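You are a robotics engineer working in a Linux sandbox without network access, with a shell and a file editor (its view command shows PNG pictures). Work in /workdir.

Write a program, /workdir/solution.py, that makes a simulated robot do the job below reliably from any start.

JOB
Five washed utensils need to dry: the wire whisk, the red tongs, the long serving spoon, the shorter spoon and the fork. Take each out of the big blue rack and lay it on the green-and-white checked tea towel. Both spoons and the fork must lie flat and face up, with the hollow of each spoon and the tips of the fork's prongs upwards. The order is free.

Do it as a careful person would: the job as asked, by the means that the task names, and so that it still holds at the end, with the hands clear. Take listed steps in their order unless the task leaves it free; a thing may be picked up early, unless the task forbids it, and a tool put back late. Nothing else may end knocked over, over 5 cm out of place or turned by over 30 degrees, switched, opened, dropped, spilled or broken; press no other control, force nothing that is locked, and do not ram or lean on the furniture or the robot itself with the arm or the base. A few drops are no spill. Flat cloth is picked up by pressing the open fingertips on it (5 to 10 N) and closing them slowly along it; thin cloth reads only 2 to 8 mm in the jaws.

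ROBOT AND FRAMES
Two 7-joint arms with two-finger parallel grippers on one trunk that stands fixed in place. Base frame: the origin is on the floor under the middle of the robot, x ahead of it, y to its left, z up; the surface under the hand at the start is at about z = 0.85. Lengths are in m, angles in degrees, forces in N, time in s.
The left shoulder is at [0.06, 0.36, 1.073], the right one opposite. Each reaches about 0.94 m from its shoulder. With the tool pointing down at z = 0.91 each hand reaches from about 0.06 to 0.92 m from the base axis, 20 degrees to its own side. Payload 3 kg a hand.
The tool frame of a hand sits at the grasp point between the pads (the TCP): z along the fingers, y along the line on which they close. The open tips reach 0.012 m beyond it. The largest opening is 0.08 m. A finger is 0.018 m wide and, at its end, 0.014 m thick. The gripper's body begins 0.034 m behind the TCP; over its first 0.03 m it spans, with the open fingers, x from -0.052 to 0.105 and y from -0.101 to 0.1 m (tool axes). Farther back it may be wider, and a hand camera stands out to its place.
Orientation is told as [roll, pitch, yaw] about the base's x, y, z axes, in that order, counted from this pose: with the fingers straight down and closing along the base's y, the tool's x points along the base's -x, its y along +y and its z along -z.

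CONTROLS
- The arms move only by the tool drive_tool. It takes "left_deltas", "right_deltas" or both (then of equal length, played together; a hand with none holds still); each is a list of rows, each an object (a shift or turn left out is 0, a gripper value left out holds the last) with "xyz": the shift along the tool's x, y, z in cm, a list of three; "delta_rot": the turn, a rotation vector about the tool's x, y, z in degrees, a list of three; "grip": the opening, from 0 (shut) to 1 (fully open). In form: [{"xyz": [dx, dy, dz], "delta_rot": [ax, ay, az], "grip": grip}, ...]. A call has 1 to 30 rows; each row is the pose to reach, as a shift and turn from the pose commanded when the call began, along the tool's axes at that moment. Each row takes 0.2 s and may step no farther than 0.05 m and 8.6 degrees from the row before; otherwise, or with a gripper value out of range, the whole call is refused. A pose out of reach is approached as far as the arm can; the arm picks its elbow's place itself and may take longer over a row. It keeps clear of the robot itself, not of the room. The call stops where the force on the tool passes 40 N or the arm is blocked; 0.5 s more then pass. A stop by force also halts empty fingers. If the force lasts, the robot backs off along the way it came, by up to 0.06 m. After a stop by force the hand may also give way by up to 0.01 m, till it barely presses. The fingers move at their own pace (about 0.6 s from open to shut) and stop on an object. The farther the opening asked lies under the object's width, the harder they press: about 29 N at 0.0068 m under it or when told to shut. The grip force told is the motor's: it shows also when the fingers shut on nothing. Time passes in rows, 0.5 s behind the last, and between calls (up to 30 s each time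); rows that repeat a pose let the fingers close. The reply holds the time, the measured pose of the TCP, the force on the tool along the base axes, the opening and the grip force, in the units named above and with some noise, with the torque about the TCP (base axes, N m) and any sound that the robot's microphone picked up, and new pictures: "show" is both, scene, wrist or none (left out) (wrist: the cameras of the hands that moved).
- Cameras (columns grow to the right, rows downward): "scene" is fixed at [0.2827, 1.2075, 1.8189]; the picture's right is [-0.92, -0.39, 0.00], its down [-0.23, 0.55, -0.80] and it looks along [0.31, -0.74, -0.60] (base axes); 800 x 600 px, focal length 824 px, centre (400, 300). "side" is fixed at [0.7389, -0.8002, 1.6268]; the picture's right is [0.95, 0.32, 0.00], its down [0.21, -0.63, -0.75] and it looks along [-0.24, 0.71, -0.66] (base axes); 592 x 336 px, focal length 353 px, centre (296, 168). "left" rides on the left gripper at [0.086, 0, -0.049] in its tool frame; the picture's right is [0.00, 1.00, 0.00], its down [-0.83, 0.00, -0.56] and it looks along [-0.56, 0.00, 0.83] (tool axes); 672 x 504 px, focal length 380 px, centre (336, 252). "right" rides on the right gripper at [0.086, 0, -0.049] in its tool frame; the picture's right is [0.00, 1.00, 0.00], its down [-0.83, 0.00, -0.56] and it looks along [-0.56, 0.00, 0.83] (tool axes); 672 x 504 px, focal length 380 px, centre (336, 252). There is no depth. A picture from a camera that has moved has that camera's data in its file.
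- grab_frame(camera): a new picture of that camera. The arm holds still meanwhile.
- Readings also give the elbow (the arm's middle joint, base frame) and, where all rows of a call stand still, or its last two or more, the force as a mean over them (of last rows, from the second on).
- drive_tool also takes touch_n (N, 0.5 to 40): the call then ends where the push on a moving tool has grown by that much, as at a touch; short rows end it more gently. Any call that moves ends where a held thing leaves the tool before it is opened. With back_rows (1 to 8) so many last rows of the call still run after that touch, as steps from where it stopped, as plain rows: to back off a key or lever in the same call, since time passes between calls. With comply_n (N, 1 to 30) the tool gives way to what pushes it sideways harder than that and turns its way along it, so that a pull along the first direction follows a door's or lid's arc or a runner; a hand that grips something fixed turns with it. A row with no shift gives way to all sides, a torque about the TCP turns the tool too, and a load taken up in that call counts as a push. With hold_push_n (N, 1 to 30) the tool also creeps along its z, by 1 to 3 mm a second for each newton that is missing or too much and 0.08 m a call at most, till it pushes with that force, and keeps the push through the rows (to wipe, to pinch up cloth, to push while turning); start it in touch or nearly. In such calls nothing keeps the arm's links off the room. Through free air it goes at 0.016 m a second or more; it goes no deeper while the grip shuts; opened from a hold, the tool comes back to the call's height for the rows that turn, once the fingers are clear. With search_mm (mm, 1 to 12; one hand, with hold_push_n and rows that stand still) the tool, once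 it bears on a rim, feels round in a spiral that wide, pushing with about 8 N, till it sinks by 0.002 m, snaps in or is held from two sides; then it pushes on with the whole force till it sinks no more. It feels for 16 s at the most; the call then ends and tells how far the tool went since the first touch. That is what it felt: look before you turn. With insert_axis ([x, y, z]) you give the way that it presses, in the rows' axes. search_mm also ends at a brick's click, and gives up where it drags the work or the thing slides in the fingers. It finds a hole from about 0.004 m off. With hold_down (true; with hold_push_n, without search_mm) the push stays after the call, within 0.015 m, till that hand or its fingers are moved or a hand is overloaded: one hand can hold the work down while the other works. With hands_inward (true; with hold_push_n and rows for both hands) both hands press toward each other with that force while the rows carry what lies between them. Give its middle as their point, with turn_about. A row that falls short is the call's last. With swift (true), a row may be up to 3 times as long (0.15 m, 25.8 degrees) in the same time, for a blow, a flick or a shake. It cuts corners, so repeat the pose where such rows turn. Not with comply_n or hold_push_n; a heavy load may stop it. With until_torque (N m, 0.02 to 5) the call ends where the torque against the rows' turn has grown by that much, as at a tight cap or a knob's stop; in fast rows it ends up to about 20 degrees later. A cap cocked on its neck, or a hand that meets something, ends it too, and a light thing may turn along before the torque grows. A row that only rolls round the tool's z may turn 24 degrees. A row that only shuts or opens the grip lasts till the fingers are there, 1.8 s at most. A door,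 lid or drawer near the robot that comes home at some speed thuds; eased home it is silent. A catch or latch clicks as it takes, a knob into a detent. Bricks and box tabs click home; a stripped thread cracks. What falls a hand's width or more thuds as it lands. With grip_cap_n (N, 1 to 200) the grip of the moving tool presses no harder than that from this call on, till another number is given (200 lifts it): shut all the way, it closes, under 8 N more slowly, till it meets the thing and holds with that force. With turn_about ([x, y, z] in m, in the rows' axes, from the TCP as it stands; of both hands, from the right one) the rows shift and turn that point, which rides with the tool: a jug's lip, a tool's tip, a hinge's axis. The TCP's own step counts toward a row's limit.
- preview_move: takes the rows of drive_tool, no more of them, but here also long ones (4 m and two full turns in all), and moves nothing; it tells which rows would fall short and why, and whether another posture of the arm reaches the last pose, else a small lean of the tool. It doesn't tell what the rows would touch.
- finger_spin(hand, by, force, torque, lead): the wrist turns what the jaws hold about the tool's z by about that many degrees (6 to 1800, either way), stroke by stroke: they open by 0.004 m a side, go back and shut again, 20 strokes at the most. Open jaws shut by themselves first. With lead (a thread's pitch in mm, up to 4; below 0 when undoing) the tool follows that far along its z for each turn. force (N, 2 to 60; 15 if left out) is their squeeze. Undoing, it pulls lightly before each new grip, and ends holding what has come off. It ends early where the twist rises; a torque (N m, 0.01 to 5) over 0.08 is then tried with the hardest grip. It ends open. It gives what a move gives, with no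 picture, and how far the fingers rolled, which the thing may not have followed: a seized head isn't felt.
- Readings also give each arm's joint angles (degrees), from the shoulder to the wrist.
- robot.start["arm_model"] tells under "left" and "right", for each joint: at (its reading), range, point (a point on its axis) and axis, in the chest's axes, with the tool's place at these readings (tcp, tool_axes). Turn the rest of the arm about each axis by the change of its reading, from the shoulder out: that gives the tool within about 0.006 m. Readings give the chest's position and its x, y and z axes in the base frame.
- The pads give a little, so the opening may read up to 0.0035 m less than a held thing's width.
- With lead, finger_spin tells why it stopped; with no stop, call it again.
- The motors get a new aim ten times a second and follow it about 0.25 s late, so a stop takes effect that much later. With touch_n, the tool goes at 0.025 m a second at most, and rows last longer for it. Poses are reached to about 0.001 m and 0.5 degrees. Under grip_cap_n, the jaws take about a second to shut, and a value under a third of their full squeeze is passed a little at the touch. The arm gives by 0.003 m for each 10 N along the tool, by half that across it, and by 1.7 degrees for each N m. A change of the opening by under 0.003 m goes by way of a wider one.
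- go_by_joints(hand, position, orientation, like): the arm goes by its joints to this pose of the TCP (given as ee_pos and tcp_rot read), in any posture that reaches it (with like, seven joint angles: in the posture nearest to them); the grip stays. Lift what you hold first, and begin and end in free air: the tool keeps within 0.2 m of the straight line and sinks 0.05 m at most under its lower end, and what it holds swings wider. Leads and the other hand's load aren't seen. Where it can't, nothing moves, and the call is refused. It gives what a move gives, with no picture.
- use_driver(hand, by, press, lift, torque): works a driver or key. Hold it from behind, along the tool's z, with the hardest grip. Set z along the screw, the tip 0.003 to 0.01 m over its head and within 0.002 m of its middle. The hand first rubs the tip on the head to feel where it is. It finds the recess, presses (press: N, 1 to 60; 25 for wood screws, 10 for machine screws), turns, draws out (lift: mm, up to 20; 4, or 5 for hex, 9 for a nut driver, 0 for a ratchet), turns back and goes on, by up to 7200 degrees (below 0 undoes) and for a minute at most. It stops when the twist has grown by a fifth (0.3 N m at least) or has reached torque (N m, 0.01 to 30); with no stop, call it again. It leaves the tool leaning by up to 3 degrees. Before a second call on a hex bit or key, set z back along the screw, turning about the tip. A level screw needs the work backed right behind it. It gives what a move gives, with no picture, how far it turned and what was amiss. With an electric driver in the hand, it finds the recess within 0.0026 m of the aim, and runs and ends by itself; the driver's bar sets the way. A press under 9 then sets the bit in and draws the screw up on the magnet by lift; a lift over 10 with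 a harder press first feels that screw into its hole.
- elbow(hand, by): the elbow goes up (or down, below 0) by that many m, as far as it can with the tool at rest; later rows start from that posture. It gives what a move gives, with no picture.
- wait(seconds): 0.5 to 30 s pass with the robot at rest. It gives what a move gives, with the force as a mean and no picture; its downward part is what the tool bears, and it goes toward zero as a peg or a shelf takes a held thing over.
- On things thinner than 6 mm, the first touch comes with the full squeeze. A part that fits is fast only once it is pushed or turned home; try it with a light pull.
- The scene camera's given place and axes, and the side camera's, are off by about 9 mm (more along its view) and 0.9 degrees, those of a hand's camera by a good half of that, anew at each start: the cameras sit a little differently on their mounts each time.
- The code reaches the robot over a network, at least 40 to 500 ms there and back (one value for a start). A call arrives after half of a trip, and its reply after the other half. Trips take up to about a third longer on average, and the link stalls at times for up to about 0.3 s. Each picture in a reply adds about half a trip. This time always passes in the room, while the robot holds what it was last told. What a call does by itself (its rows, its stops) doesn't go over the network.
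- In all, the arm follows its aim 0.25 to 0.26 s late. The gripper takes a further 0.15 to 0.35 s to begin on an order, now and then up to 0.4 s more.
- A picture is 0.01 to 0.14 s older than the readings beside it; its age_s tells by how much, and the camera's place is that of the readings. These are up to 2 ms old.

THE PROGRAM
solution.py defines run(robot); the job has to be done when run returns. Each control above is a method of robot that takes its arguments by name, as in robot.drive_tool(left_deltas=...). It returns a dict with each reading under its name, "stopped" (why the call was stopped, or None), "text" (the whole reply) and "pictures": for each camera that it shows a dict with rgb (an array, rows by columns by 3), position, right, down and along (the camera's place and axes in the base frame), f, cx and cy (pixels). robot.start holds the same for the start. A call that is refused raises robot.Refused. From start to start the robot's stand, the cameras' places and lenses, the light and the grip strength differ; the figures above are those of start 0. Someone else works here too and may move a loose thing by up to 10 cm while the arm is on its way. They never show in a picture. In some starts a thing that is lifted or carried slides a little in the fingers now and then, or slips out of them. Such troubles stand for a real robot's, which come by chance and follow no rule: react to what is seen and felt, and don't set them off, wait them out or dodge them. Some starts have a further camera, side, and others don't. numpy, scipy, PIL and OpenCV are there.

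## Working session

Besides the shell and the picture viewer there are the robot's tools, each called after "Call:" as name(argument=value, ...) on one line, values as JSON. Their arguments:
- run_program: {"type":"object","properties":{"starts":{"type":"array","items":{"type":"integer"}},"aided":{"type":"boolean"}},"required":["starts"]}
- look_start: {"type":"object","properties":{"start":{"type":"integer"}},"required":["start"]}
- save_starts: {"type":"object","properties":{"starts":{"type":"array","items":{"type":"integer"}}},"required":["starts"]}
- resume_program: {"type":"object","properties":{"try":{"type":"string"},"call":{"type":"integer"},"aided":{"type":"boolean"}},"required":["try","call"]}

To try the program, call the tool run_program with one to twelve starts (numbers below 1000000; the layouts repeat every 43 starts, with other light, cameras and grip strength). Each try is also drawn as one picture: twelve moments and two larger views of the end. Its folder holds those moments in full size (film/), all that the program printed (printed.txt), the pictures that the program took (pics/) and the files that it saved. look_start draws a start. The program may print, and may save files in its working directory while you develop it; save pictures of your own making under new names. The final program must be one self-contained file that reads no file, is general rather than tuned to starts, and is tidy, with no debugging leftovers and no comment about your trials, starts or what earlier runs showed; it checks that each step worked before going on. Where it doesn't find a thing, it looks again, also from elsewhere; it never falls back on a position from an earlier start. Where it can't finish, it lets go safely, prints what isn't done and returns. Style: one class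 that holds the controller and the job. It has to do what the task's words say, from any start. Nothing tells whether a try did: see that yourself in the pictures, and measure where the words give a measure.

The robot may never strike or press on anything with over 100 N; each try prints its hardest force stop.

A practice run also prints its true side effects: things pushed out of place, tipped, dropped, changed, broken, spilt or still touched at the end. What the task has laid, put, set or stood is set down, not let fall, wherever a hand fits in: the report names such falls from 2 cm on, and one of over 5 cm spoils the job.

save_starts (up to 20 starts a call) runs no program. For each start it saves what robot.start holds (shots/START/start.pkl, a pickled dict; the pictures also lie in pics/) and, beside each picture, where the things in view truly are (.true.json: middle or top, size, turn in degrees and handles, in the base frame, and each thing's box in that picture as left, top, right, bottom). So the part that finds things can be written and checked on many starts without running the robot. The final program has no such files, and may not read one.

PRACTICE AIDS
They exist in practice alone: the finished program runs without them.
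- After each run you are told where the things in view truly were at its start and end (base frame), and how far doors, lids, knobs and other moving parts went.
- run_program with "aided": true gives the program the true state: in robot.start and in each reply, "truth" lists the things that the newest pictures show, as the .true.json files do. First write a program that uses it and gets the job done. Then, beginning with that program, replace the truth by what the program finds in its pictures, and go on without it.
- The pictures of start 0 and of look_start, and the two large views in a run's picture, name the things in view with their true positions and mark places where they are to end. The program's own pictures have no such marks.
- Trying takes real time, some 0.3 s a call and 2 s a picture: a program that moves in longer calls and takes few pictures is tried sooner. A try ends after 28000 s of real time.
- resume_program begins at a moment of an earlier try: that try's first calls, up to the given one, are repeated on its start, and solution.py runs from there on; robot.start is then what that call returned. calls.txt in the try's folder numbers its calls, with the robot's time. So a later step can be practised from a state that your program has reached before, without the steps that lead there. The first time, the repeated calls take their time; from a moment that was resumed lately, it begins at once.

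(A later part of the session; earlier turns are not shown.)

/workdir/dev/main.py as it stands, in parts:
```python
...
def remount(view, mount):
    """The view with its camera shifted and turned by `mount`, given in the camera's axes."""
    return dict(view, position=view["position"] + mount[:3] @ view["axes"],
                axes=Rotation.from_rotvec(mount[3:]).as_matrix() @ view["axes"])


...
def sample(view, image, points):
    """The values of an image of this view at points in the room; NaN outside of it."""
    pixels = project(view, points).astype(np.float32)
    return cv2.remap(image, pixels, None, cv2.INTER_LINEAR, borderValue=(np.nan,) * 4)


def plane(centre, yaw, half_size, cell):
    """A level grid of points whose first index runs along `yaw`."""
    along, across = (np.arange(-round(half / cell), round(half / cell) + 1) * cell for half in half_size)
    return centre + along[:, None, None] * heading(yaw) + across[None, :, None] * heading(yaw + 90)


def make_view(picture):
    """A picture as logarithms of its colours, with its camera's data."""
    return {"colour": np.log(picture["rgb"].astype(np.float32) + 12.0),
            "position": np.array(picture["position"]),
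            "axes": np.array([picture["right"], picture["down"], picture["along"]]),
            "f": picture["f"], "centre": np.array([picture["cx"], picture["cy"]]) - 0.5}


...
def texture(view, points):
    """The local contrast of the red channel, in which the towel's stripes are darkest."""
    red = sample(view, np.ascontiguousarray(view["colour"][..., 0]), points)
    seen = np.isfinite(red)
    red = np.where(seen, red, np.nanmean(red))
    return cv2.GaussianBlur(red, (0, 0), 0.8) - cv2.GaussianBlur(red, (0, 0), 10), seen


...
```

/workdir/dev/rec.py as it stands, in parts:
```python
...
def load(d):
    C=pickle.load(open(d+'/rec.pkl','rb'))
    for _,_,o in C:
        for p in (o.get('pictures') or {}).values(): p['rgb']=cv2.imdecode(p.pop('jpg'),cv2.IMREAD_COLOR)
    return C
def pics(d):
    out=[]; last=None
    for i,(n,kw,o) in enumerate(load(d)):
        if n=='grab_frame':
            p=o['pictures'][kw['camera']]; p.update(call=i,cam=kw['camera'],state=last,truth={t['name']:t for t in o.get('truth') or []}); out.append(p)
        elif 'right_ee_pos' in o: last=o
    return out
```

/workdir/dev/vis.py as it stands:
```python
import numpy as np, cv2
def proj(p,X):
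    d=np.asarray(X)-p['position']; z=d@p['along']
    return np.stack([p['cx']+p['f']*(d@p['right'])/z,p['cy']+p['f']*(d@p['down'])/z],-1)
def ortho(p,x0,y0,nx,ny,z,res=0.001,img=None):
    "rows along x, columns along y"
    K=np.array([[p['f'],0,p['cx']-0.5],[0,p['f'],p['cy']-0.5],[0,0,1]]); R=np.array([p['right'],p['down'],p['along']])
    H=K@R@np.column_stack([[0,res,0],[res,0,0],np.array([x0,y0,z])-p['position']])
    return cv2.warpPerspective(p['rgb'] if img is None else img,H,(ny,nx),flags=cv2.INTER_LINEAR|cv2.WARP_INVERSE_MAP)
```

View /workdir/dev/v2.png

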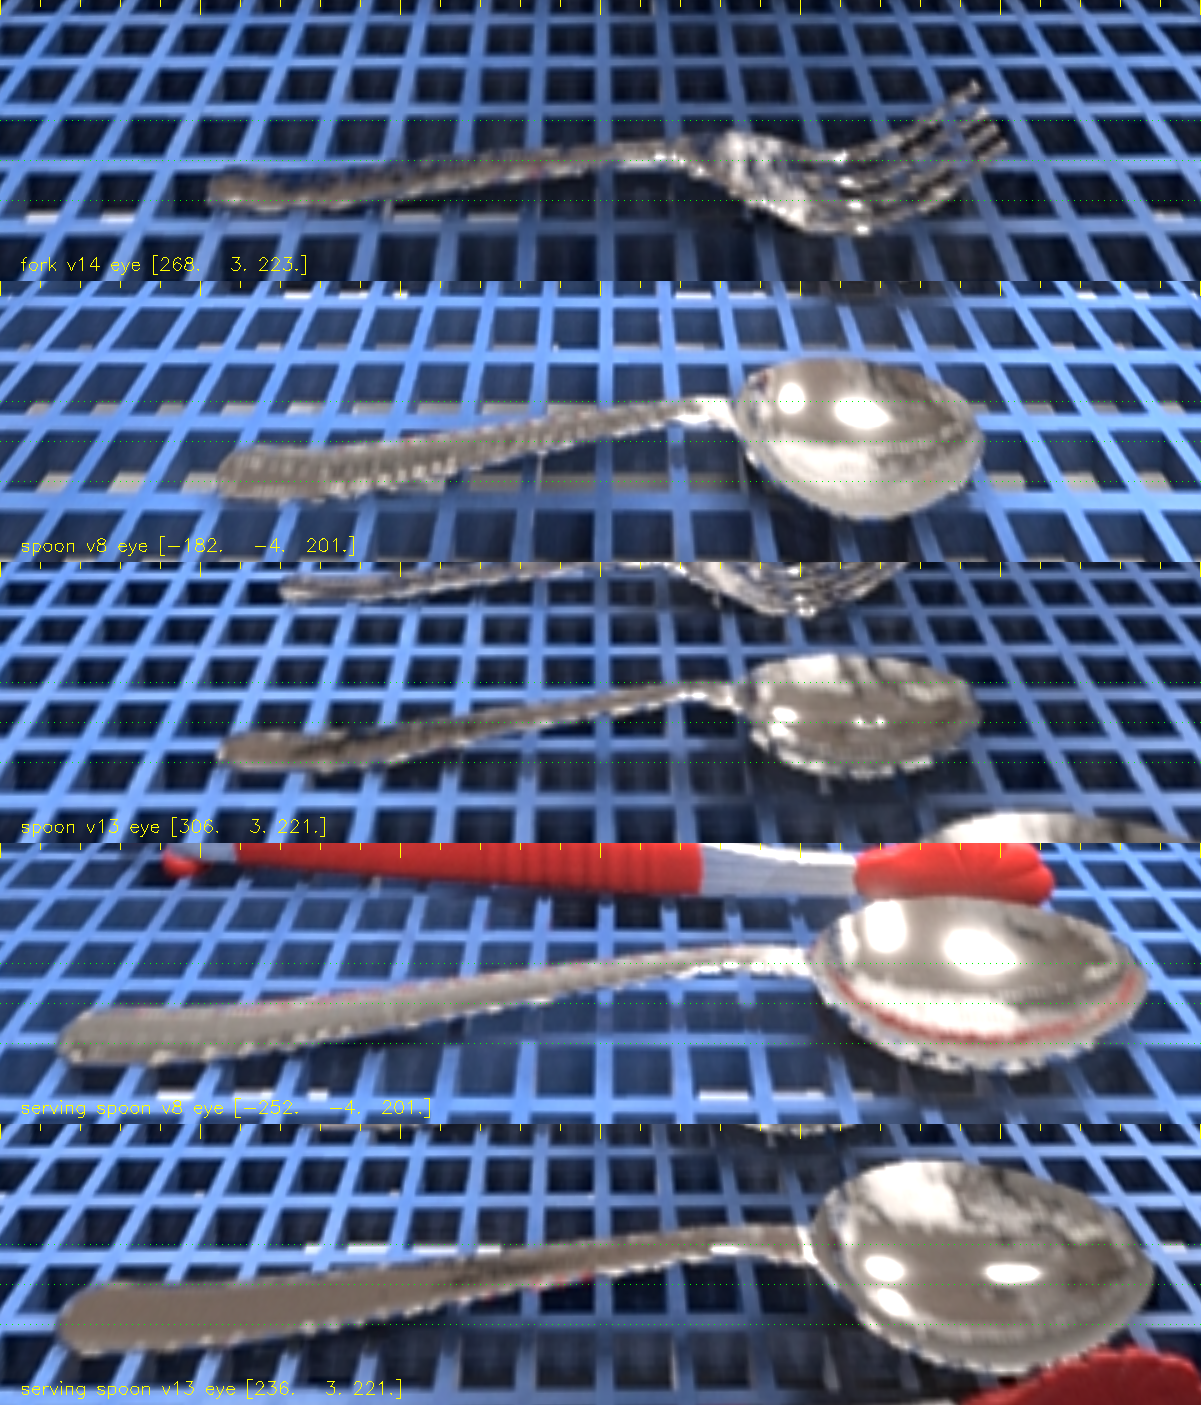

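View /workdir/dev/v.png

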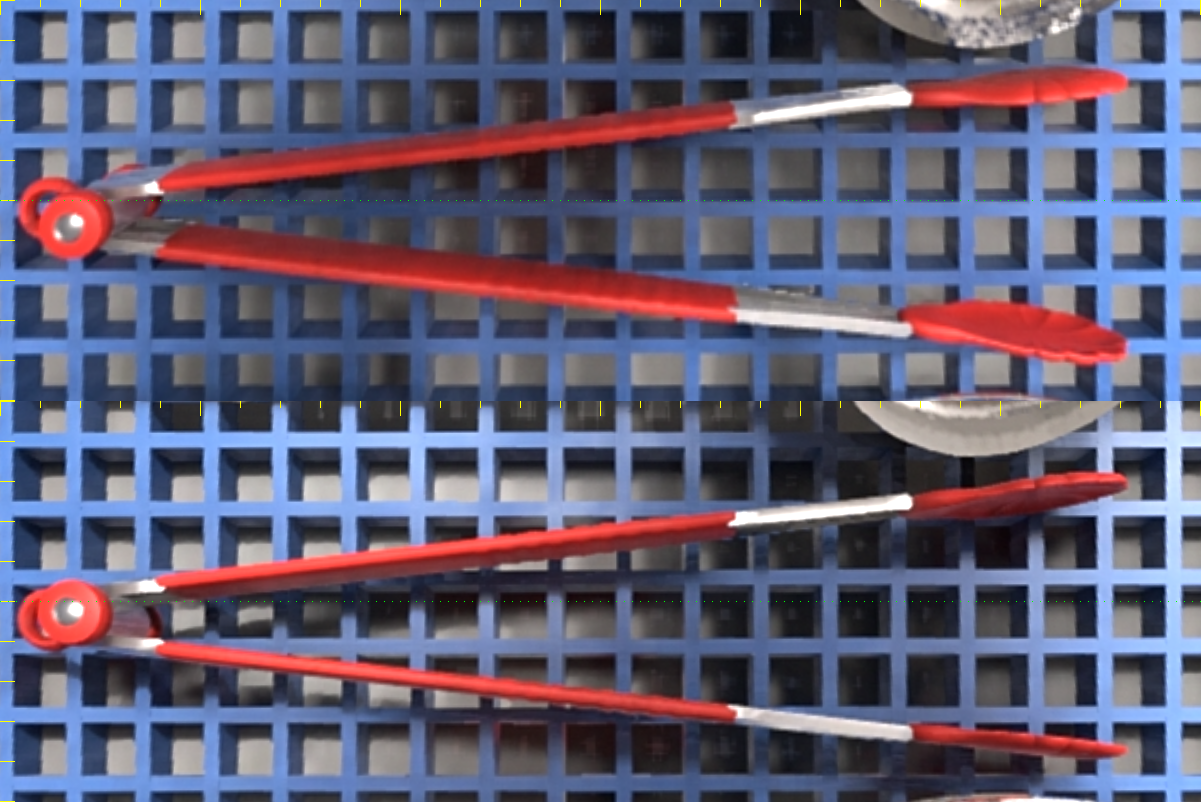

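```bash
cd /workdir; ls; ls dev; cat dev/main.py; cat dev/harness.py; cat dev/rec.py; cat dev/pm.py
```

```text
dev
pics
runs
shots
solution.py
start0
ba.py
base.py
exp1.py
harness.py
hm.py
m_left.png
m_right.png
m_scene.png
main.py
mont.py
pm.py
rec.py
summ.py
t1.py
t2.py
t3.py
t4.py
v.png
v2.png
vis.py
z.png
"""Takes five washed utensils out of the blue rack and lays them on the checked tea towel."""
import itertools

import cv2
import numpy as np
from scipy.optimize import least_squares
from scipy.spatial.transform import Rotation

# ---- The robot (lengths in m, angles in degrees) ----
TOOL_DOWN = np.diag([-1.0, 1.0, -1.0])
SHOULDER = {"left": np.array([0.06, 0.36, 1.073]), "right": np.array([0.06, -0.36, 1.073])}
WRIST_REACH = 0.695
CAMERA_ON_TOOL = np.array([0.086, 0.0, -0.049])
GAZE = np.radians(22.0)  # from the tool's z to the middle of what the fingers leave in view
MAX_OPENING = 0.08
FINGERTIP = 0.012
COUNTER_Z = 0.85
TRAVEL_Z = 1.03


def rotation(angles):
    """The tool's axes for (yaw, pitch, roll)."""
    return Rotation.from_euler("ZYX", angles, degrees=True).as_matrix() @ TOOL_DOWN


def heading(yaw):
    """The level unit vector at this yaw."""
    return np.array([np.cos(np.radians(yaw)), np.sin(np.radians(yaw)), 0.0])


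def wrap(angle, low=-180.0, period=360.0):
    return (angle - low) % period + low


def azimuth(hand, position):
    return np.degrees(np.arctan2(position[1] - SHOULDER[hand][1], position[0] - SHOULDER[hand][0]))


def wrist_yaw(hand, position, yaw):
    """The same yaw, counted as the wrist joint reaches it at this position."""
    return wrap(yaw, azimuth(hand, position) + (-135.0 if hand == "right" else -225.0))


def stretch(hand, position, angles):
    """The distance from the shoulder to the wrist that a tool pose needs."""
    axis = rotation(angles)[:, 2]
    arm = position - 0.207 * axis - SHOULDER[hand]
    return np.hypot(np.linalg.norm(np.cross(arm, axis)) - 0.088, arm @ axis)


def viewing_pose(target, eye, yaw):
    """The tool pose at which a hand camera at `eye` has `target` in the middle of its free view."""
    ray = (target - eye) / np.linalg.norm(target - eye)
    roll = np.arcsin(ray @ heading(yaw + 90) / np.cos(GAZE))
    pitch = np.arctan2(np.tan(GAZE), np.cos(roll)) - np.arctan2(ray @ heading(yaw), -ray[2])
    angles = np.array([yaw, np.degrees(pitch), np.degrees(roll)])
    return eye - rotation(angles) @ CAMERA_ON_TOOL, angles


# ---- Pictures ----
def remount(view, mount):
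    """The view with its camera shifted and turned by `mount`, given in the camera's axes."""
    return dict(view, position=view["position"] + mount[:3] @ view["axes"],
                axes=Rotation.from_rotvec(mount[3:]).as_matrix() @ view["axes"])


def project(view, points):
    local = (points - view["position"]) @ view["axes"].T
    return local[..., :2] / np.maximum(local[..., 2:], 1e-3) * view["f"] + view["centre"]


def sample(view, image, points):
    """The values of an image of this view at points in the room; NaN outside of it."""
    pixels = project(view, points).astype(np.float32)
    return cv2.remap(image, pixels, None, cv2.INTER_LINEAR, borderValue=(np.nan,) * 4)


def plane(centre, yaw, half_size, cell):
    """A level grid of points whose first index runs along `yaw`."""
    along, across = (np.arange(-round(half / cell), round(half / cell) + 1) * cell for half in half_size)
    return centre + along[:, None, None] * heading(yaw) + across[None, :, None] * heading(yaw + 90)


def make_view(picture):
    """A picture as logarithms of its colours, with its camera's data."""
    return {"colour": np.log(picture["rgb"].astype(np.float32) + 12.0),
            "position": np.array(picture["position"]),
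            "axes": np.array([picture["right"], picture["down"], picture["along"]]),
            "f": picture["f"], "centre": np.array([picture["cx"], picture["cy"]]) - 0.5}


def tint(colour, channel):
    """How far one colour channel exceeds both others."""
    return colour[..., channel] - np.maximum(colour[..., channel - 1], colour[..., channel - 2])


def largest_patch(mask, gap):
    """The largest region of a mask once gaps of so many cells are closed."""
    mask = cv2.morphologyEx(mask.astype(np.uint8), cv2.MORPH_OPEN, np.ones((2, 2)))
    mask = cv2.morphologyEx(np.pad(mask, gap), cv2.MORPH_CLOSE, np.ones((gap, gap)))[gap:-gap, gap:-gap]
    count, labels, stats, _ = cv2.connectedComponentsWithStats(mask)
    return labels == 1 + np.argmax(stats[1:, cv2.CC_STAT_AREA]) if count > 1 else mask > 0


def texture(view, points):
    """The local contrast of the red channel, in which the towel's stripes are darkest."""
    red = sample(view, np.ascontiguousarray(view["colour"][..., 0]), points)
    seen = np.isfinite(red)
    red = np.where(seen, red, np.nanmean(red))
    return cv2.GaussianBlur(red, (0, 0), 0.8) - cv2.GaussianBlur(red, (0, 0), 10), seen


def fit_mount(views, centre):
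    """How the camera truly sits on the hand: the mount with which all rays to the towel's checks meet."""
    mount = np.zeros(6)
    grid = plane(centre, 0.0, (0.23, 0.27), 0.001)
    for _ in range(2):
        placed = [remount(view, mount) for view in views]
        images = [np.clip(128 + 200 * texture(view, grid)[0], 0, 255).astype(np.uint8) for view in placed]
        cloth = largest_patch(tint(sample(placed[0], placed[0]["colour"], grid), 1) > 0.12, 41)
        corners = cv2.goodFeaturesToTrack(images[0], 400, 0.03, 7, blockSize=7,
                                          mask=cv2.erode(cloth.astype(np.uint8), np.ones((9, 9))))
        rays, good = [], []
        for view, image in zip(placed, images):
            likeness = cv2.matchTemplate(image[30:-30, 30:-30], images[0][60:-60, 60:-60], cv2.TM_CCOEFF_NORMED)
            shift = np.float32(cv2.minMaxLoc(likeness)[3]) - 30
            flow = dict(winSize=(17, 17), maxLevel=1, flags=cv2.OPTFLOW_USE_INITIAL_FLOW)
            there, found, error = cv2.calcOpticalFlowPyrLK(images[0], image, corners, corners + shift, **flow)
            back = cv2.calcOpticalFlowPyrLK(image, images[0], there, there - shift, **flow)[0]
            good.append(((found > 0) & (error < 14) & (np.linalg.norm(back - corners, axis=2) < 0.5))[:, 0])
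            ray = (grid[0, 0] + np.pad(there[:, 0, ::-1], ((0, 0), (0, 1))) * 0.001 - view["position"]) @ view["axes"].T
            rays.append(ray / np.linalg.norm(ray, axis=1, keepdims=True))
        shared = np.sum(good, axis=0) >= 3
        rays, good = np.array(rays)[:, shared], np.array(good)[:, shared]

        def misses(trial):
            moved = [remount(view, trial) for view in views]
            eyes = np.array([view["position"] for view in moved])
            ways = rays @ np.array([view["axes"] for view in moved])
            aside = (np.eye(3) - ways[..., :, None] * ways[..., None, :]) * good[..., None, None]
            spots = np.linalg.solve(aside.sum(0), np.einsum("vpij,vj->pi", aside, eyes)[..., None])[..., 0]
            return np.append(np.einsum("vpij,vpj->vpi", aside, spots - eyes[:, None])[good] / 0.0004, trial / 0.005)

        mount = least_squares(misses, mount, loss="soft_l1", f_scale=0.5, x_scale=0.005).x
    return mount


class DryingJob:
    def __init__(self, robot):
        self.robot = robot
        self.state = robot.start
        self.mount = {"left": np.zeros(6), "right": np.zeros(6)}

    # ---- Moving ----
    def pose(self, hand):
        position = np.array(self.state[hand + "_ee_pos"])
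        roll, pitch, yaw = self.state[hand + "_tcp_rot"]
        return position, np.array([wrist_yaw(hand, position, yaw), pitch, roll])

    def opening(self, hand):
        return self.state[hand + "_gripper_width"]

    def move(self, hand, position=None, angles=None, opening=None, step=0.04, rest=1, **options):
        """Drives the tool straight to a pose; tells whether it got there without a stop."""
        start, start_angles = self.pose(hand)
        position = start if position is None else np.asarray(position, float)
        angles = start_angles if angles is None else np.array([wrist_yaw(hand, position, angles[0]), *angles[1:]])
        count = int(max(np.linalg.norm(position - start) / step, np.abs(angles - start_angles).sum() / 7.5)) + 1
        shares = np.append(np.arange(1, count + 1) / count, np.ones(rest))
        origin, axes = start, rotation(start_angles)
        for part in np.array_split(shares, (len(shares) - 1) // 22 + 1):
            path = [(start + share * (position - start), rotation(start_angles + share * (angles - start_angles)))
                    for share in part]
            rows = [{"xyz": (100 * (point - origin) @ axes).tolist(),
                     "delta_rot": Rotation.from_matrix(axes.T @ turned).as_rotvec(degrees=True).tolist()}
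                    for point, turned in path]
            if opening is not None:
                rows[0]["grip"] = min(opening / MAX_OPENING, 1.0)
            self.state = self.robot.drive_tool(**{hand + "_deltas": rows}, **options)
            origin, axes = path[-1]
            if self.state["stopped"] or np.linalg.norm(self.pose(hand)[0] - origin) > 0.025:
                return False
        return np.linalg.norm(self.pose(hand)[0] - position) < 0.008

    def travel(self, hand, position, angles, opening=None):
        """Goes to a pose above everything that stands on the way."""
        here = self.pose(hand)[0]
        if here[2] < TRAVEL_Z - 0.01:
            self.move(hand, [*here[:2], TRAVEL_Z], rest=0)
        if position[2] < TRAVEL_Z and not self.move(hand, [*position[:2], TRAVEL_Z], angles, opening, rest=0):
            return False
        return self.move(hand, position, angles, opening)

    # ---- Looking ----
    def picture(self, hand):
        """A new view from a hand's camera, with the fingers blanked out."""
        view = remount(make_view(self.robot.grab_frame(camera=hand)["pictures"][hand]), self.mount[hand])
        position, angles = self.pose(hand)
        slack = 0.002 if self.mount[hand].any() else 0.012
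        inner = self.opening(hand) / 2
        for side in (-1, 1):
            outline = [(x * (0.01 + slack), side * (inner + y), z)
                       for x in (-1, 1) for z, outer in ((FINGERTIP + slack, 0.015), (-0.034, 0.032))
                       for y in (-slack, outer + slack)]
            pixels = project(view, position + np.array(outline) @ rotation(angles).T)
            cv2.fillConvexPoly(view["colour"], cv2.convexHull(pixels.astype(np.int32)), (np.nan,) * 3)
        return view

    def look(self, target, offset, yaw, hand="right"):
        """A view of a point from this offset, or from as near to that as the arm reaches."""
        eye = target + offset
        while stretch(hand, *viewing_pose(target, eye, yaw)) > WRIST_REACH and eye[0] > 0.2:
            eye = eye - 0.01 * heading(azimuth(hand, eye))
        self.travel(hand, *viewing_pose(target, eye, yaw), opening=MAX_OPENING)
        return self.picture(hand)

    def look_around(self, centre):
        """Views of the towel from different places and turns of the wrist."""
        out = azimuth("right", centre)
        stations = ((0, -0.04, 0.0, 0.0), (0, -0.14, 0.07, 0.04), (0, -0.14, -0.08, -0.04),
                    (70, -0.03, -0.08, 0.0), (140, -0.10, 0.06, 0.04), (140, 0.02, -0.04, -0.04))
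        return [self.look(centre + aim * heading(out + 90),
                          ahead * heading(out) + (aside - aim) * heading(out + 90) + [0, 0, 0.37], out + turn)
                for turn, ahead, aside, aim in stations]


# ======== practice harness ========
import pickle as _pk, time as _time, traceback as _tb
_LOG = []
def log(*a):
    with open('log.txt', 'a') as f: print(*a, file=f)
class _Rec:
    def __init__(s, robot):
        s._r = robot; s.start = robot.start; s.Refused = robot.Refused; s.calls = [('start', {}, robot.start)]
    def __getattr__(s, name):
        def call(**kw):
            out = getattr(s._r, name)(**kw); s.calls.append((name, kw, out))
            if out.get('stopped') and 'as much as was asked' not in out['stopped']: log('  STOP', len(s.calls) - 1, out['stopped'][:90])
            return out
        return call
def _recorded(fn):
    def run(robot):
        rec = _Rec(robot)
        try: fn(rec)
        except Exception: log(_tb.format_exc()); raise
        finally:
            for _, _, out in rec.calls:
                for p in (out.get('pictures') or {}).values():
                    p['jpg'] = cv2.imencode('.png', p['rgb'], [cv2.IMWRITE_PNG_COMPRESSION, 1])[1]; del p['rgb']
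            _pk.dump(rec.calls, open('rec.pkl', 'wb'))
    return run
import pickle,cv2,numpy as np
def load(d):
    C=pickle.load(open(d+'/rec.pkl','rb'))
    for _,_,o in C:
        for p in (o.get('pictures') or {}).values(): p['rgb']=cv2.imdecode(p.pop('jpg'),cv2.IMREAD_COLOR)
    return C
def pics(d):
    out=[]; last=None
    for i,(n,kw,o) in enumerate(load(d)):
        if n=='grab_frame':
            p=o['pictures'][kw['camera']]; p.update(call=i,cam=kw['camera'],state=last,truth={t['name']:t for t in o.get('truth') or []}); out.append(p)
        elif 'right_ee_pos' in o: last=o
    return out
import sys; sys.path.insert(0,'dev')
from rec import *
P=pics(sys.argv[1]); cols=int(sys.argv[2]); idx=[int(a) for a in sys.argv[3:]] or range(len(P))
ims=[]; w=min(672,1700//cols)
for i in idx:
    im=cv2.resize(P[i]['rgb'],(w,w*3//4),interpolation=cv2.INTER_AREA)[:,:,::-1].copy(); cv2.putText(im,f"{i} c{P[i]['call']}",(5,20),0,0.7,(0,255,255),2); ims.append(im)
while len(ims)%cols: ims.append(ims[0]*0)
cv2.imwrite('dev/v.png',np.vstack([np.hstack(ims[i:i+cols]) for i in range(0,len(ims),cols)]))
```

```bash
cd /workdir; cat dev/exp1.py; cat dev/hm.py; ls runs; ls runs/008_start3; nproc; free -g
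```

```text
@_recorded
def run(robot):
    j=DryingJob(robot)
    T={t['name']:t for t in robot.start['truth']}
    rk=np.array([*T['blue cup rack']['centre'][:2],0.868]); tw=np.array([*T['checked tea towel']['centre'][:2],0.855])
    j.move('left',[0.35,0.55,1.25],[0,0,0])
    V=j.look_around(tw)
    j.mount['right']=m=fit_mount(V,tw); log(m[:3]*1000,np.degrees(m[3:])); np.save('mount.npy',m)
    j.look(rk,np.array([0,0,0.48]),90)
    for dx in (-0.105,0.0,0.105):
        j.look(rk+[dx,0.02,0],np.array([0,0,0.24]),0)
        j.look(rk+[dx,0.02,0],np.array([-0.15,0,0.2]),0)
    for dx in (0.105,0.0,-0.105):
        j.look(rk+[dx,0.02,0],np.array([0.13,0,0.22]),180)
import pickle,sys; sys.path.insert(0,'dev')
from vis import *
P=pickle.load(open('runs/004_start0/pics.pkl','rb'))[12:17]
x0,y0,nx,ny=0.33,-0.05,380,480
zs=np.arange(0.84,0.90,0.001); C=[]
for z in zs:
    I=[]
    for p in P:
        g=ortho(p,x0,y0,nx,ny,z).astype(np.float32)[...,0]; g=np.log(g+10); g-=cv2.GaussianBlur(g,(0,0),8); I.append(g)
    I=np.array(I); C.append(cv2.GaussianBlur(I.var(0),(0,0),4))
h=zs[np.argmin(C,0)]
o=ortho(P[0],x0,y0,nx,ny,0.855)[:,:,::-1]
hc=cv2.applyColorMap(np.clip((h-0.84)/0.06*255,0,255).astype(np.uint8),cv2.COLORMAP_TURBO)
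cv2.imwrite('dev/v.png',cv2.resize(np.hstack([o,hc]),None,fx=1.6,fy=1.6))
np.set_printoptions(linewidth=250)
print((np.arange(50,450,10)+y0*1000).astype(int))
for i in range(50,340,20): print(i+330,((h[i,50:450:10]-0.85)*1000).round().astype(int))
004_start0
005_start2
006_start1
006_start11
006_start3
006_start4
006_start5
006_start6
006_start7
006_start8
007_start26
007_start3
008_start26
008_start3
calls.txt
film
film.png
log.txt
mount.npy
pics
printed.txt
rec.pkl
solution.py
2
               total        used        free      shared  buff/cache   available
Mem:               3           0           3           0           0           3
Swap:              0           0           0
```

```bash
cd /workdir; python3 dev/pm.py runs/008_start3 4; cat runs/008_start3/log.txt; cat dev/t3.py; cat dev/vis.py
```

```text
[-2.26523413 -1.68471688  3.3388551 ] [-0.11656157 -0.09629185 -0.4413616 ]
import sys; sys.path.insert(0,'dev')
from rec import *; from main import *
rows=[]
d='runs/008_start3'; P=pics(d); m=np.load(d+'/mount.npy'); V=[remount(make_view(p),m) for p in P]
T=P[6]['truth']
def strip(n,i,z=0.863,dx=0):
    c=np.array([T[n]['centre'][0]+dx,T[n]['centre'][1],z]); g=plane(c,-90,(0.15,0.04),0.00025).transpose(1,0,2).copy()
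    im=np.nan_to_num(np.exp(sample(V[i],V[i]['colour'],g))-12); im=np.clip(im*1.4,0,255).astype(np.uint8)[:,:,::-1].copy()
    for k in range(0,1201,40): cv2.line(im,(k,0),(k,14 if k%200==0 else 6),(0,255,255),1)
    for k in range(0,321,40): cv2.line(im,(0,k),(14,k),(0,255,255),1)
    im[160,::8]=(0,255,0)
    cv2.putText(im,f"{n} v{i} eye {np.round((V[i]['position']-c)*1000)}",(20,310),0,0.6,(0,255,255),1)
    return im
a=eval(sys.argv[1])
cv2.imwrite('dev/v.png',np.vstack([strip(*x) for x in a]))
import numpy as np, cv2
def proj(p,X):
    d=np.asarray(X)-p['position']; z=d@p['along']
    return np.stack([p['cx']+p['f']*(d@p['right'])/z,p['cy']+p['f']*(d@p['down'])/z],-1)
def ortho(p,x0,y0,nx,ny,z,res=0.001,img=None):
    "rows along x, columns along y"
    K=np.array([[p['f'],0,p['cx']-0.5],[0,p['f'],p['cy']-0.5],[0,0,1]]); R=np.array([p['right'],p['down'],p['along']])
    H=K@R@np.column_stack([[0,res,0],[res,0,0],np.array([x0,y0,z])-p['position']])
    return cv2.warpPerspective(p['rgb'] if img is None else img,H,(ny,nx),flags=cv2.INTER_LINEAR|cv2.WARP_INVERSE_MAP)
```

View /workdir/dev/v.png

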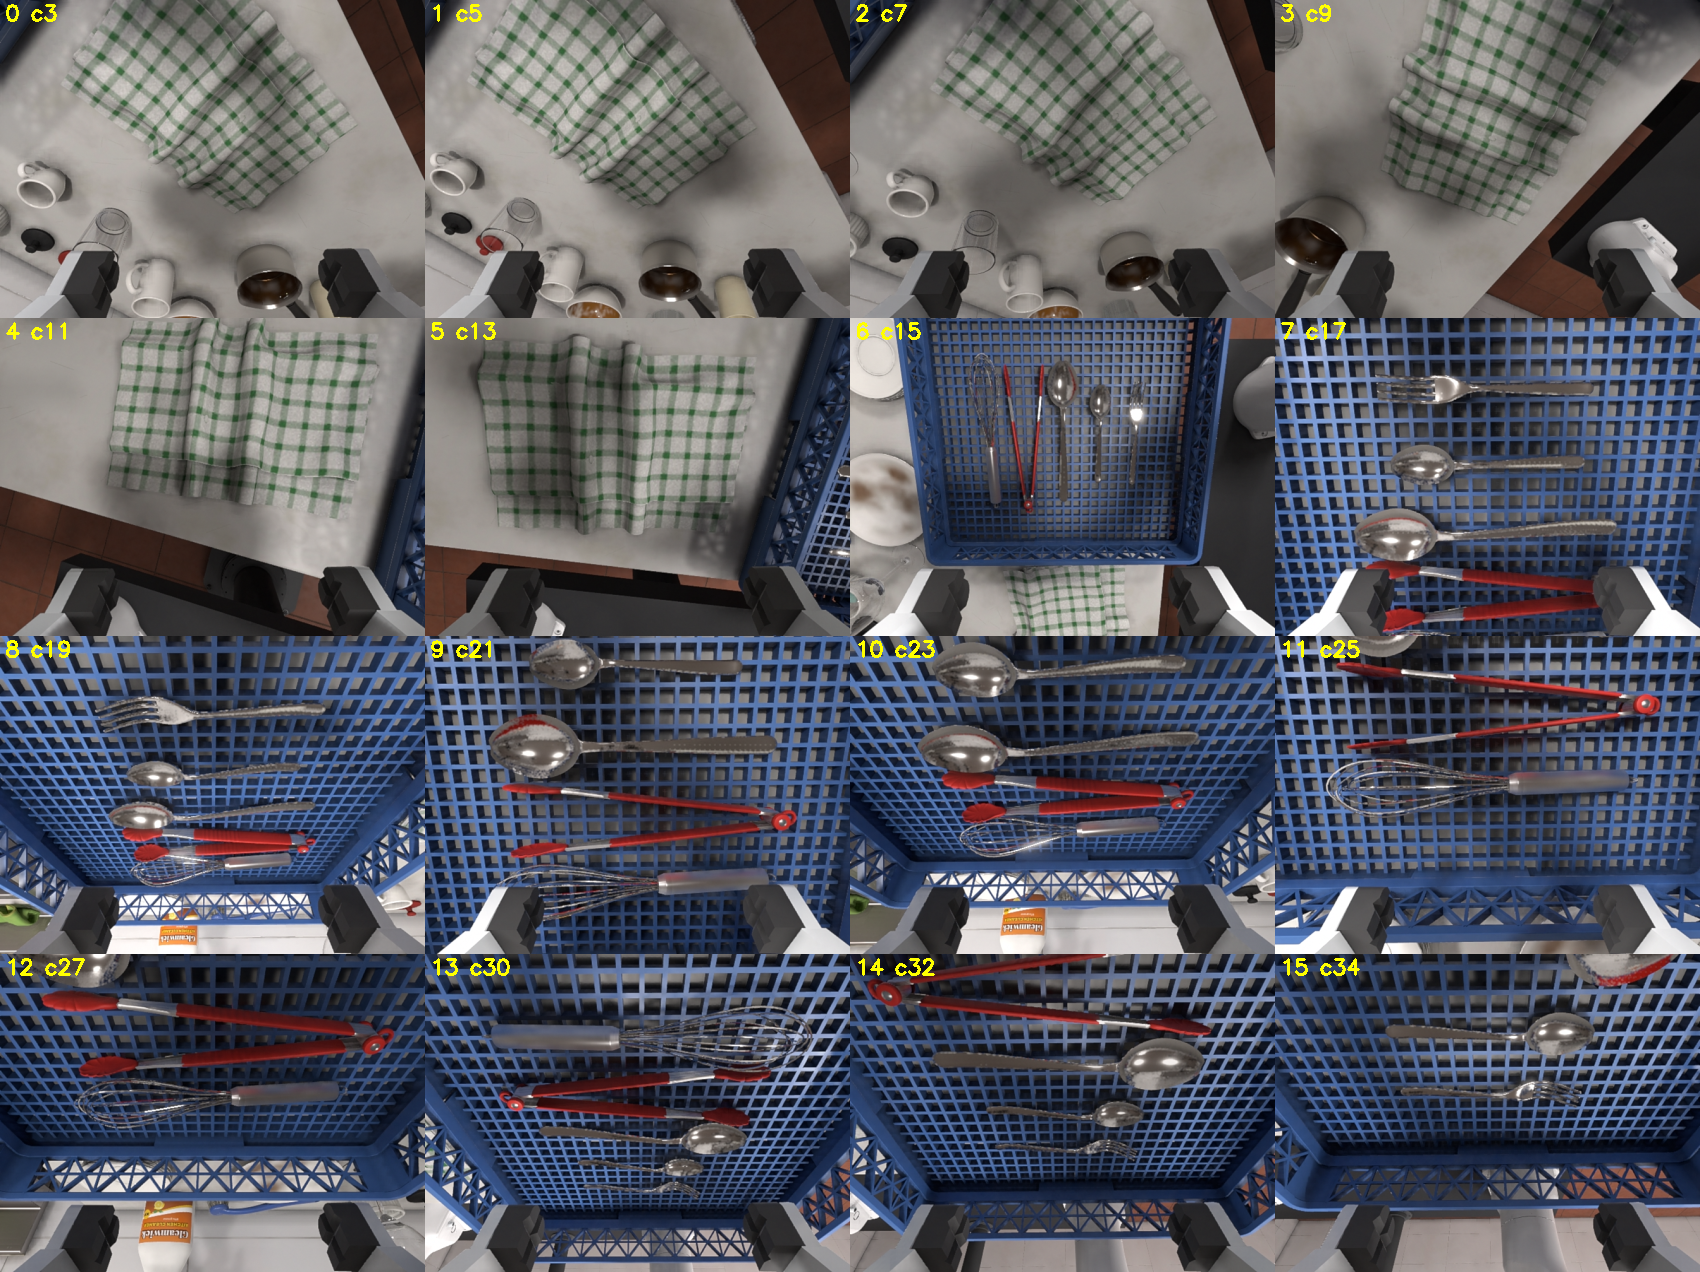

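View /workdir/start0/pics/000_scene.png

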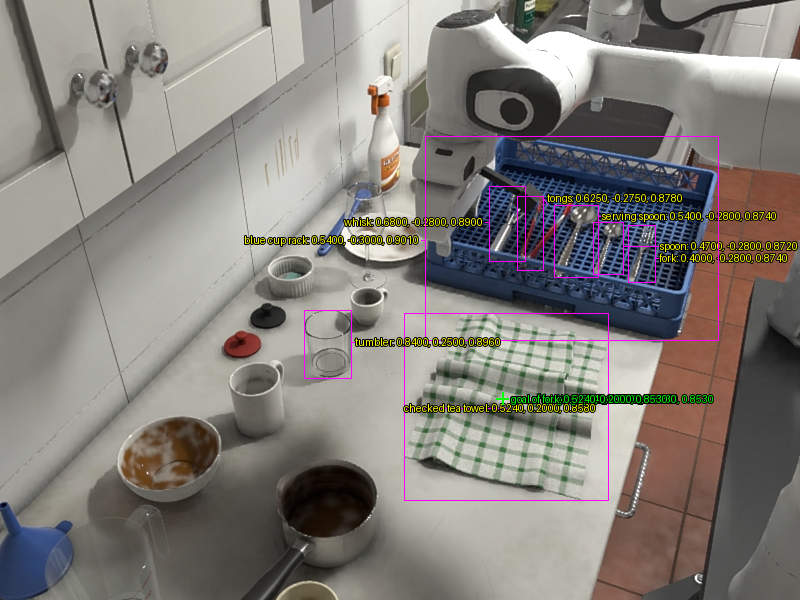

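```bash
cd /workdir; cat > dev/t5.py <<'EOF'
import sys; sys.path.insert(0,'dev')
from rec import *; from main import *
out=[]
for d in ('runs/008_start3','runs/008_start26'):
    P=pics(d); m=np.load(d+'/mount.npy'); V=[remount(make_view(p),m) for p in P[:6]]
    c=np.array([*P[0]['truth']['checked tea towel']['centre'][:2],0.0])
    zs=np.arange(0.842,0.90,0.001); C=[]
    for z in zs:
        g=plane(c+[0,0,z],6.5,(0.17,0.21),0.001)
        T=[texture(v,g) for v in V]; I=np.array([np.where(s,t,np.nan) for t,s in T])
        C.append(cv2.GaussianBlur(np.nan_to_num(np.nanvar(I,0),nan=0.02),(0,0),4))
    h=zs[np.argmin(C,0)]
    g=plane(c,6.5,(0.17,0.21),0.001); g[...,2]=h
    o=np.clip(np.nan_to_num(np.exp(sample(V[0],V[0]['colour'],g))-12)*1.3,0,255).astype(np.uint8)[:,:,::-1]
    hc=cv2.applyColorMap(np.clip((h-0.845)/0.04*255,0,255).astype(np.uint8),cv2.COLORMAP_TURBO)
    out.append(np.hstack([o,hc]))
np.set_printoptions(linewidth=250)
print('    ',np.arange(-190,191,10)//10)
for i in range(40,301,20): print('%4d'%(i-170),((h[i,20:401:10]-0.85)*1000).round().astype(int))
cv2.imwrite('dev/v.png',cv2.resize(np.vstack(out),None,fx=1.5,fy=1.5))
import pickle
P=pickle.load(open('runs/006_start4/pics.pkl','rb')); print([p['tag'] for p in P])
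ims=[p['rgb'][:,:,::-1] for p in P[-6:] if p['rgb'].shape[0]==504]
while len(ims)%3: ims.append(ims[0]*0)
cv2.imwrite('dev/v2.png',cv2.resize(np.vstack([np.hstack(ims[i:i+3]) for i in range(0,len(ims),3)]),None,fx=.8,fy=.8,interpolation=cv2.INTER_AREA))
EOF
python3 dev/t5.py 2>&1 | grep -v -i warn
```

```text
     [-19 -18 -17 -16 -15 -14 -13 -12 -11 -10  -9  -8  -7  -6  -5  -4  -3  -2  -1   0   1   2   3   4   5   6   7   8   9  10  11  12  13  14  15  16  17  18  19]
-130 [25 33  1  0  2  1  1  2  2  1  2  1  1 -2  6 12 19 15  6  0  4  2  2 18 12  7 49  4  1  0  0  0  2  4  3  1  1 -1 26]
-110 [24 49  1  1  1  1  1  1  1  1  2  0  1  1  7 18 20 16  1  0  1  0  2 23 25 11  5  1  0  0  0  1  2  5  2  1  1 42 24]
 -90 [10 48  9 -1  4 12  8  7  5  5  3  2  4  5 13 17 19 19  9  6  5  7 12 21 28 20 15  6  1  2  4  2  4  5  3  5  7 50 50]
 -70 [29 47 15 16 17 14 13  7  7  6  6  5  6 10 22 30 34 30 10  8  7 10 13 29 31 22 16  8  3  4  4  7  8  9  9 10 11 50 50]
 -50 [34  6  8 10 13 11  9  5  4  4  4  3  4  8 19 24 31 28  9  6  6  7 11 30 33 28 17  9  3  3  4  4  4  4  4  5  7  6 50]
 -30 [45  4  7  8 12 10  7  4  3  3  4  3  3  8 18 23 30 28  9  5  6  6 10 28 32 25 21 12  3  3  4  3  3  3  3  4  5  4 50]
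 -10 [ 4  5  5  5  7  6  5  4  4  3  4  4  4  8 19 30 31 27  9  5  4  6  9 29 33 30 20  7  3  4  4  4  4  4  4  4  5  6 50]
  10 [43  5  5  4  5  4  4  4  3  3  4  4  4 11 21 30 32 29 10  7  6  6  8 28 35 30 23 11  5  4  4  4  4  4  3  4  5  5 50]
  30 [ 4  6  6  4  5  5  4  4  4  4  4  4  4 16 22 31 34 31 16 10  7  6  8 32 35 32 28 10  4  5  4  3  4  4  4  5  5  5 50]
  50 [ 5  5  5  5  8  9  9  8  7  6  5  4  5 10 20 27 36 34 22 15 11  6  8 33 37 33 24 12  7  6  5  4  4  5  5  5  6  7 50]
  70 [ 8 11 13 12 17 17 16 18 13 11  8  7  7 15 19 24 36 37 24 16 14 10 10 26 34 32 28 19 12 13 10  7  9 11  9 12 13  3 50]
  90 [43 13 13 13 18 19 18 18 17 15 11 13 12 11 17 17 31 37 33 23 15 14 14 13 37 33 28 19 15 14 13 13 13 13 14 15 15 50 50]
 110 [ 2  3 50  6  7  7  6  5  4  3  2  1  1  2  2  4 10 31 25 19  5  3  4 10 28 25 19  9  6  5  3  3  3  3  3  3  4 43 43]
 130 [ 1  2  2  2  4 50  2  2 45  0  2  1 47  3  2 50 50 28 20 50 48 46  3 25 29 25 50 43 50  4  2  1  1  1 50 50 49 50  4]
['towel0', 'rack0', 'hover serving spoon', 'lift serving spoon', 'carry serving spoon', 'after serving spoon', 'hover tongs', 'lift tongs', 'carry tongs', 'after tongs', 'rack0', 'hover spoon', 'lift spoon', 'carry spoon', 'after spoon', 'hover fork', 'lift fork', 'carry fork', 'after fork', 'hover whisk', 'lift whisk', 'carry whisk', 'after whisk', 'towel1']
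```

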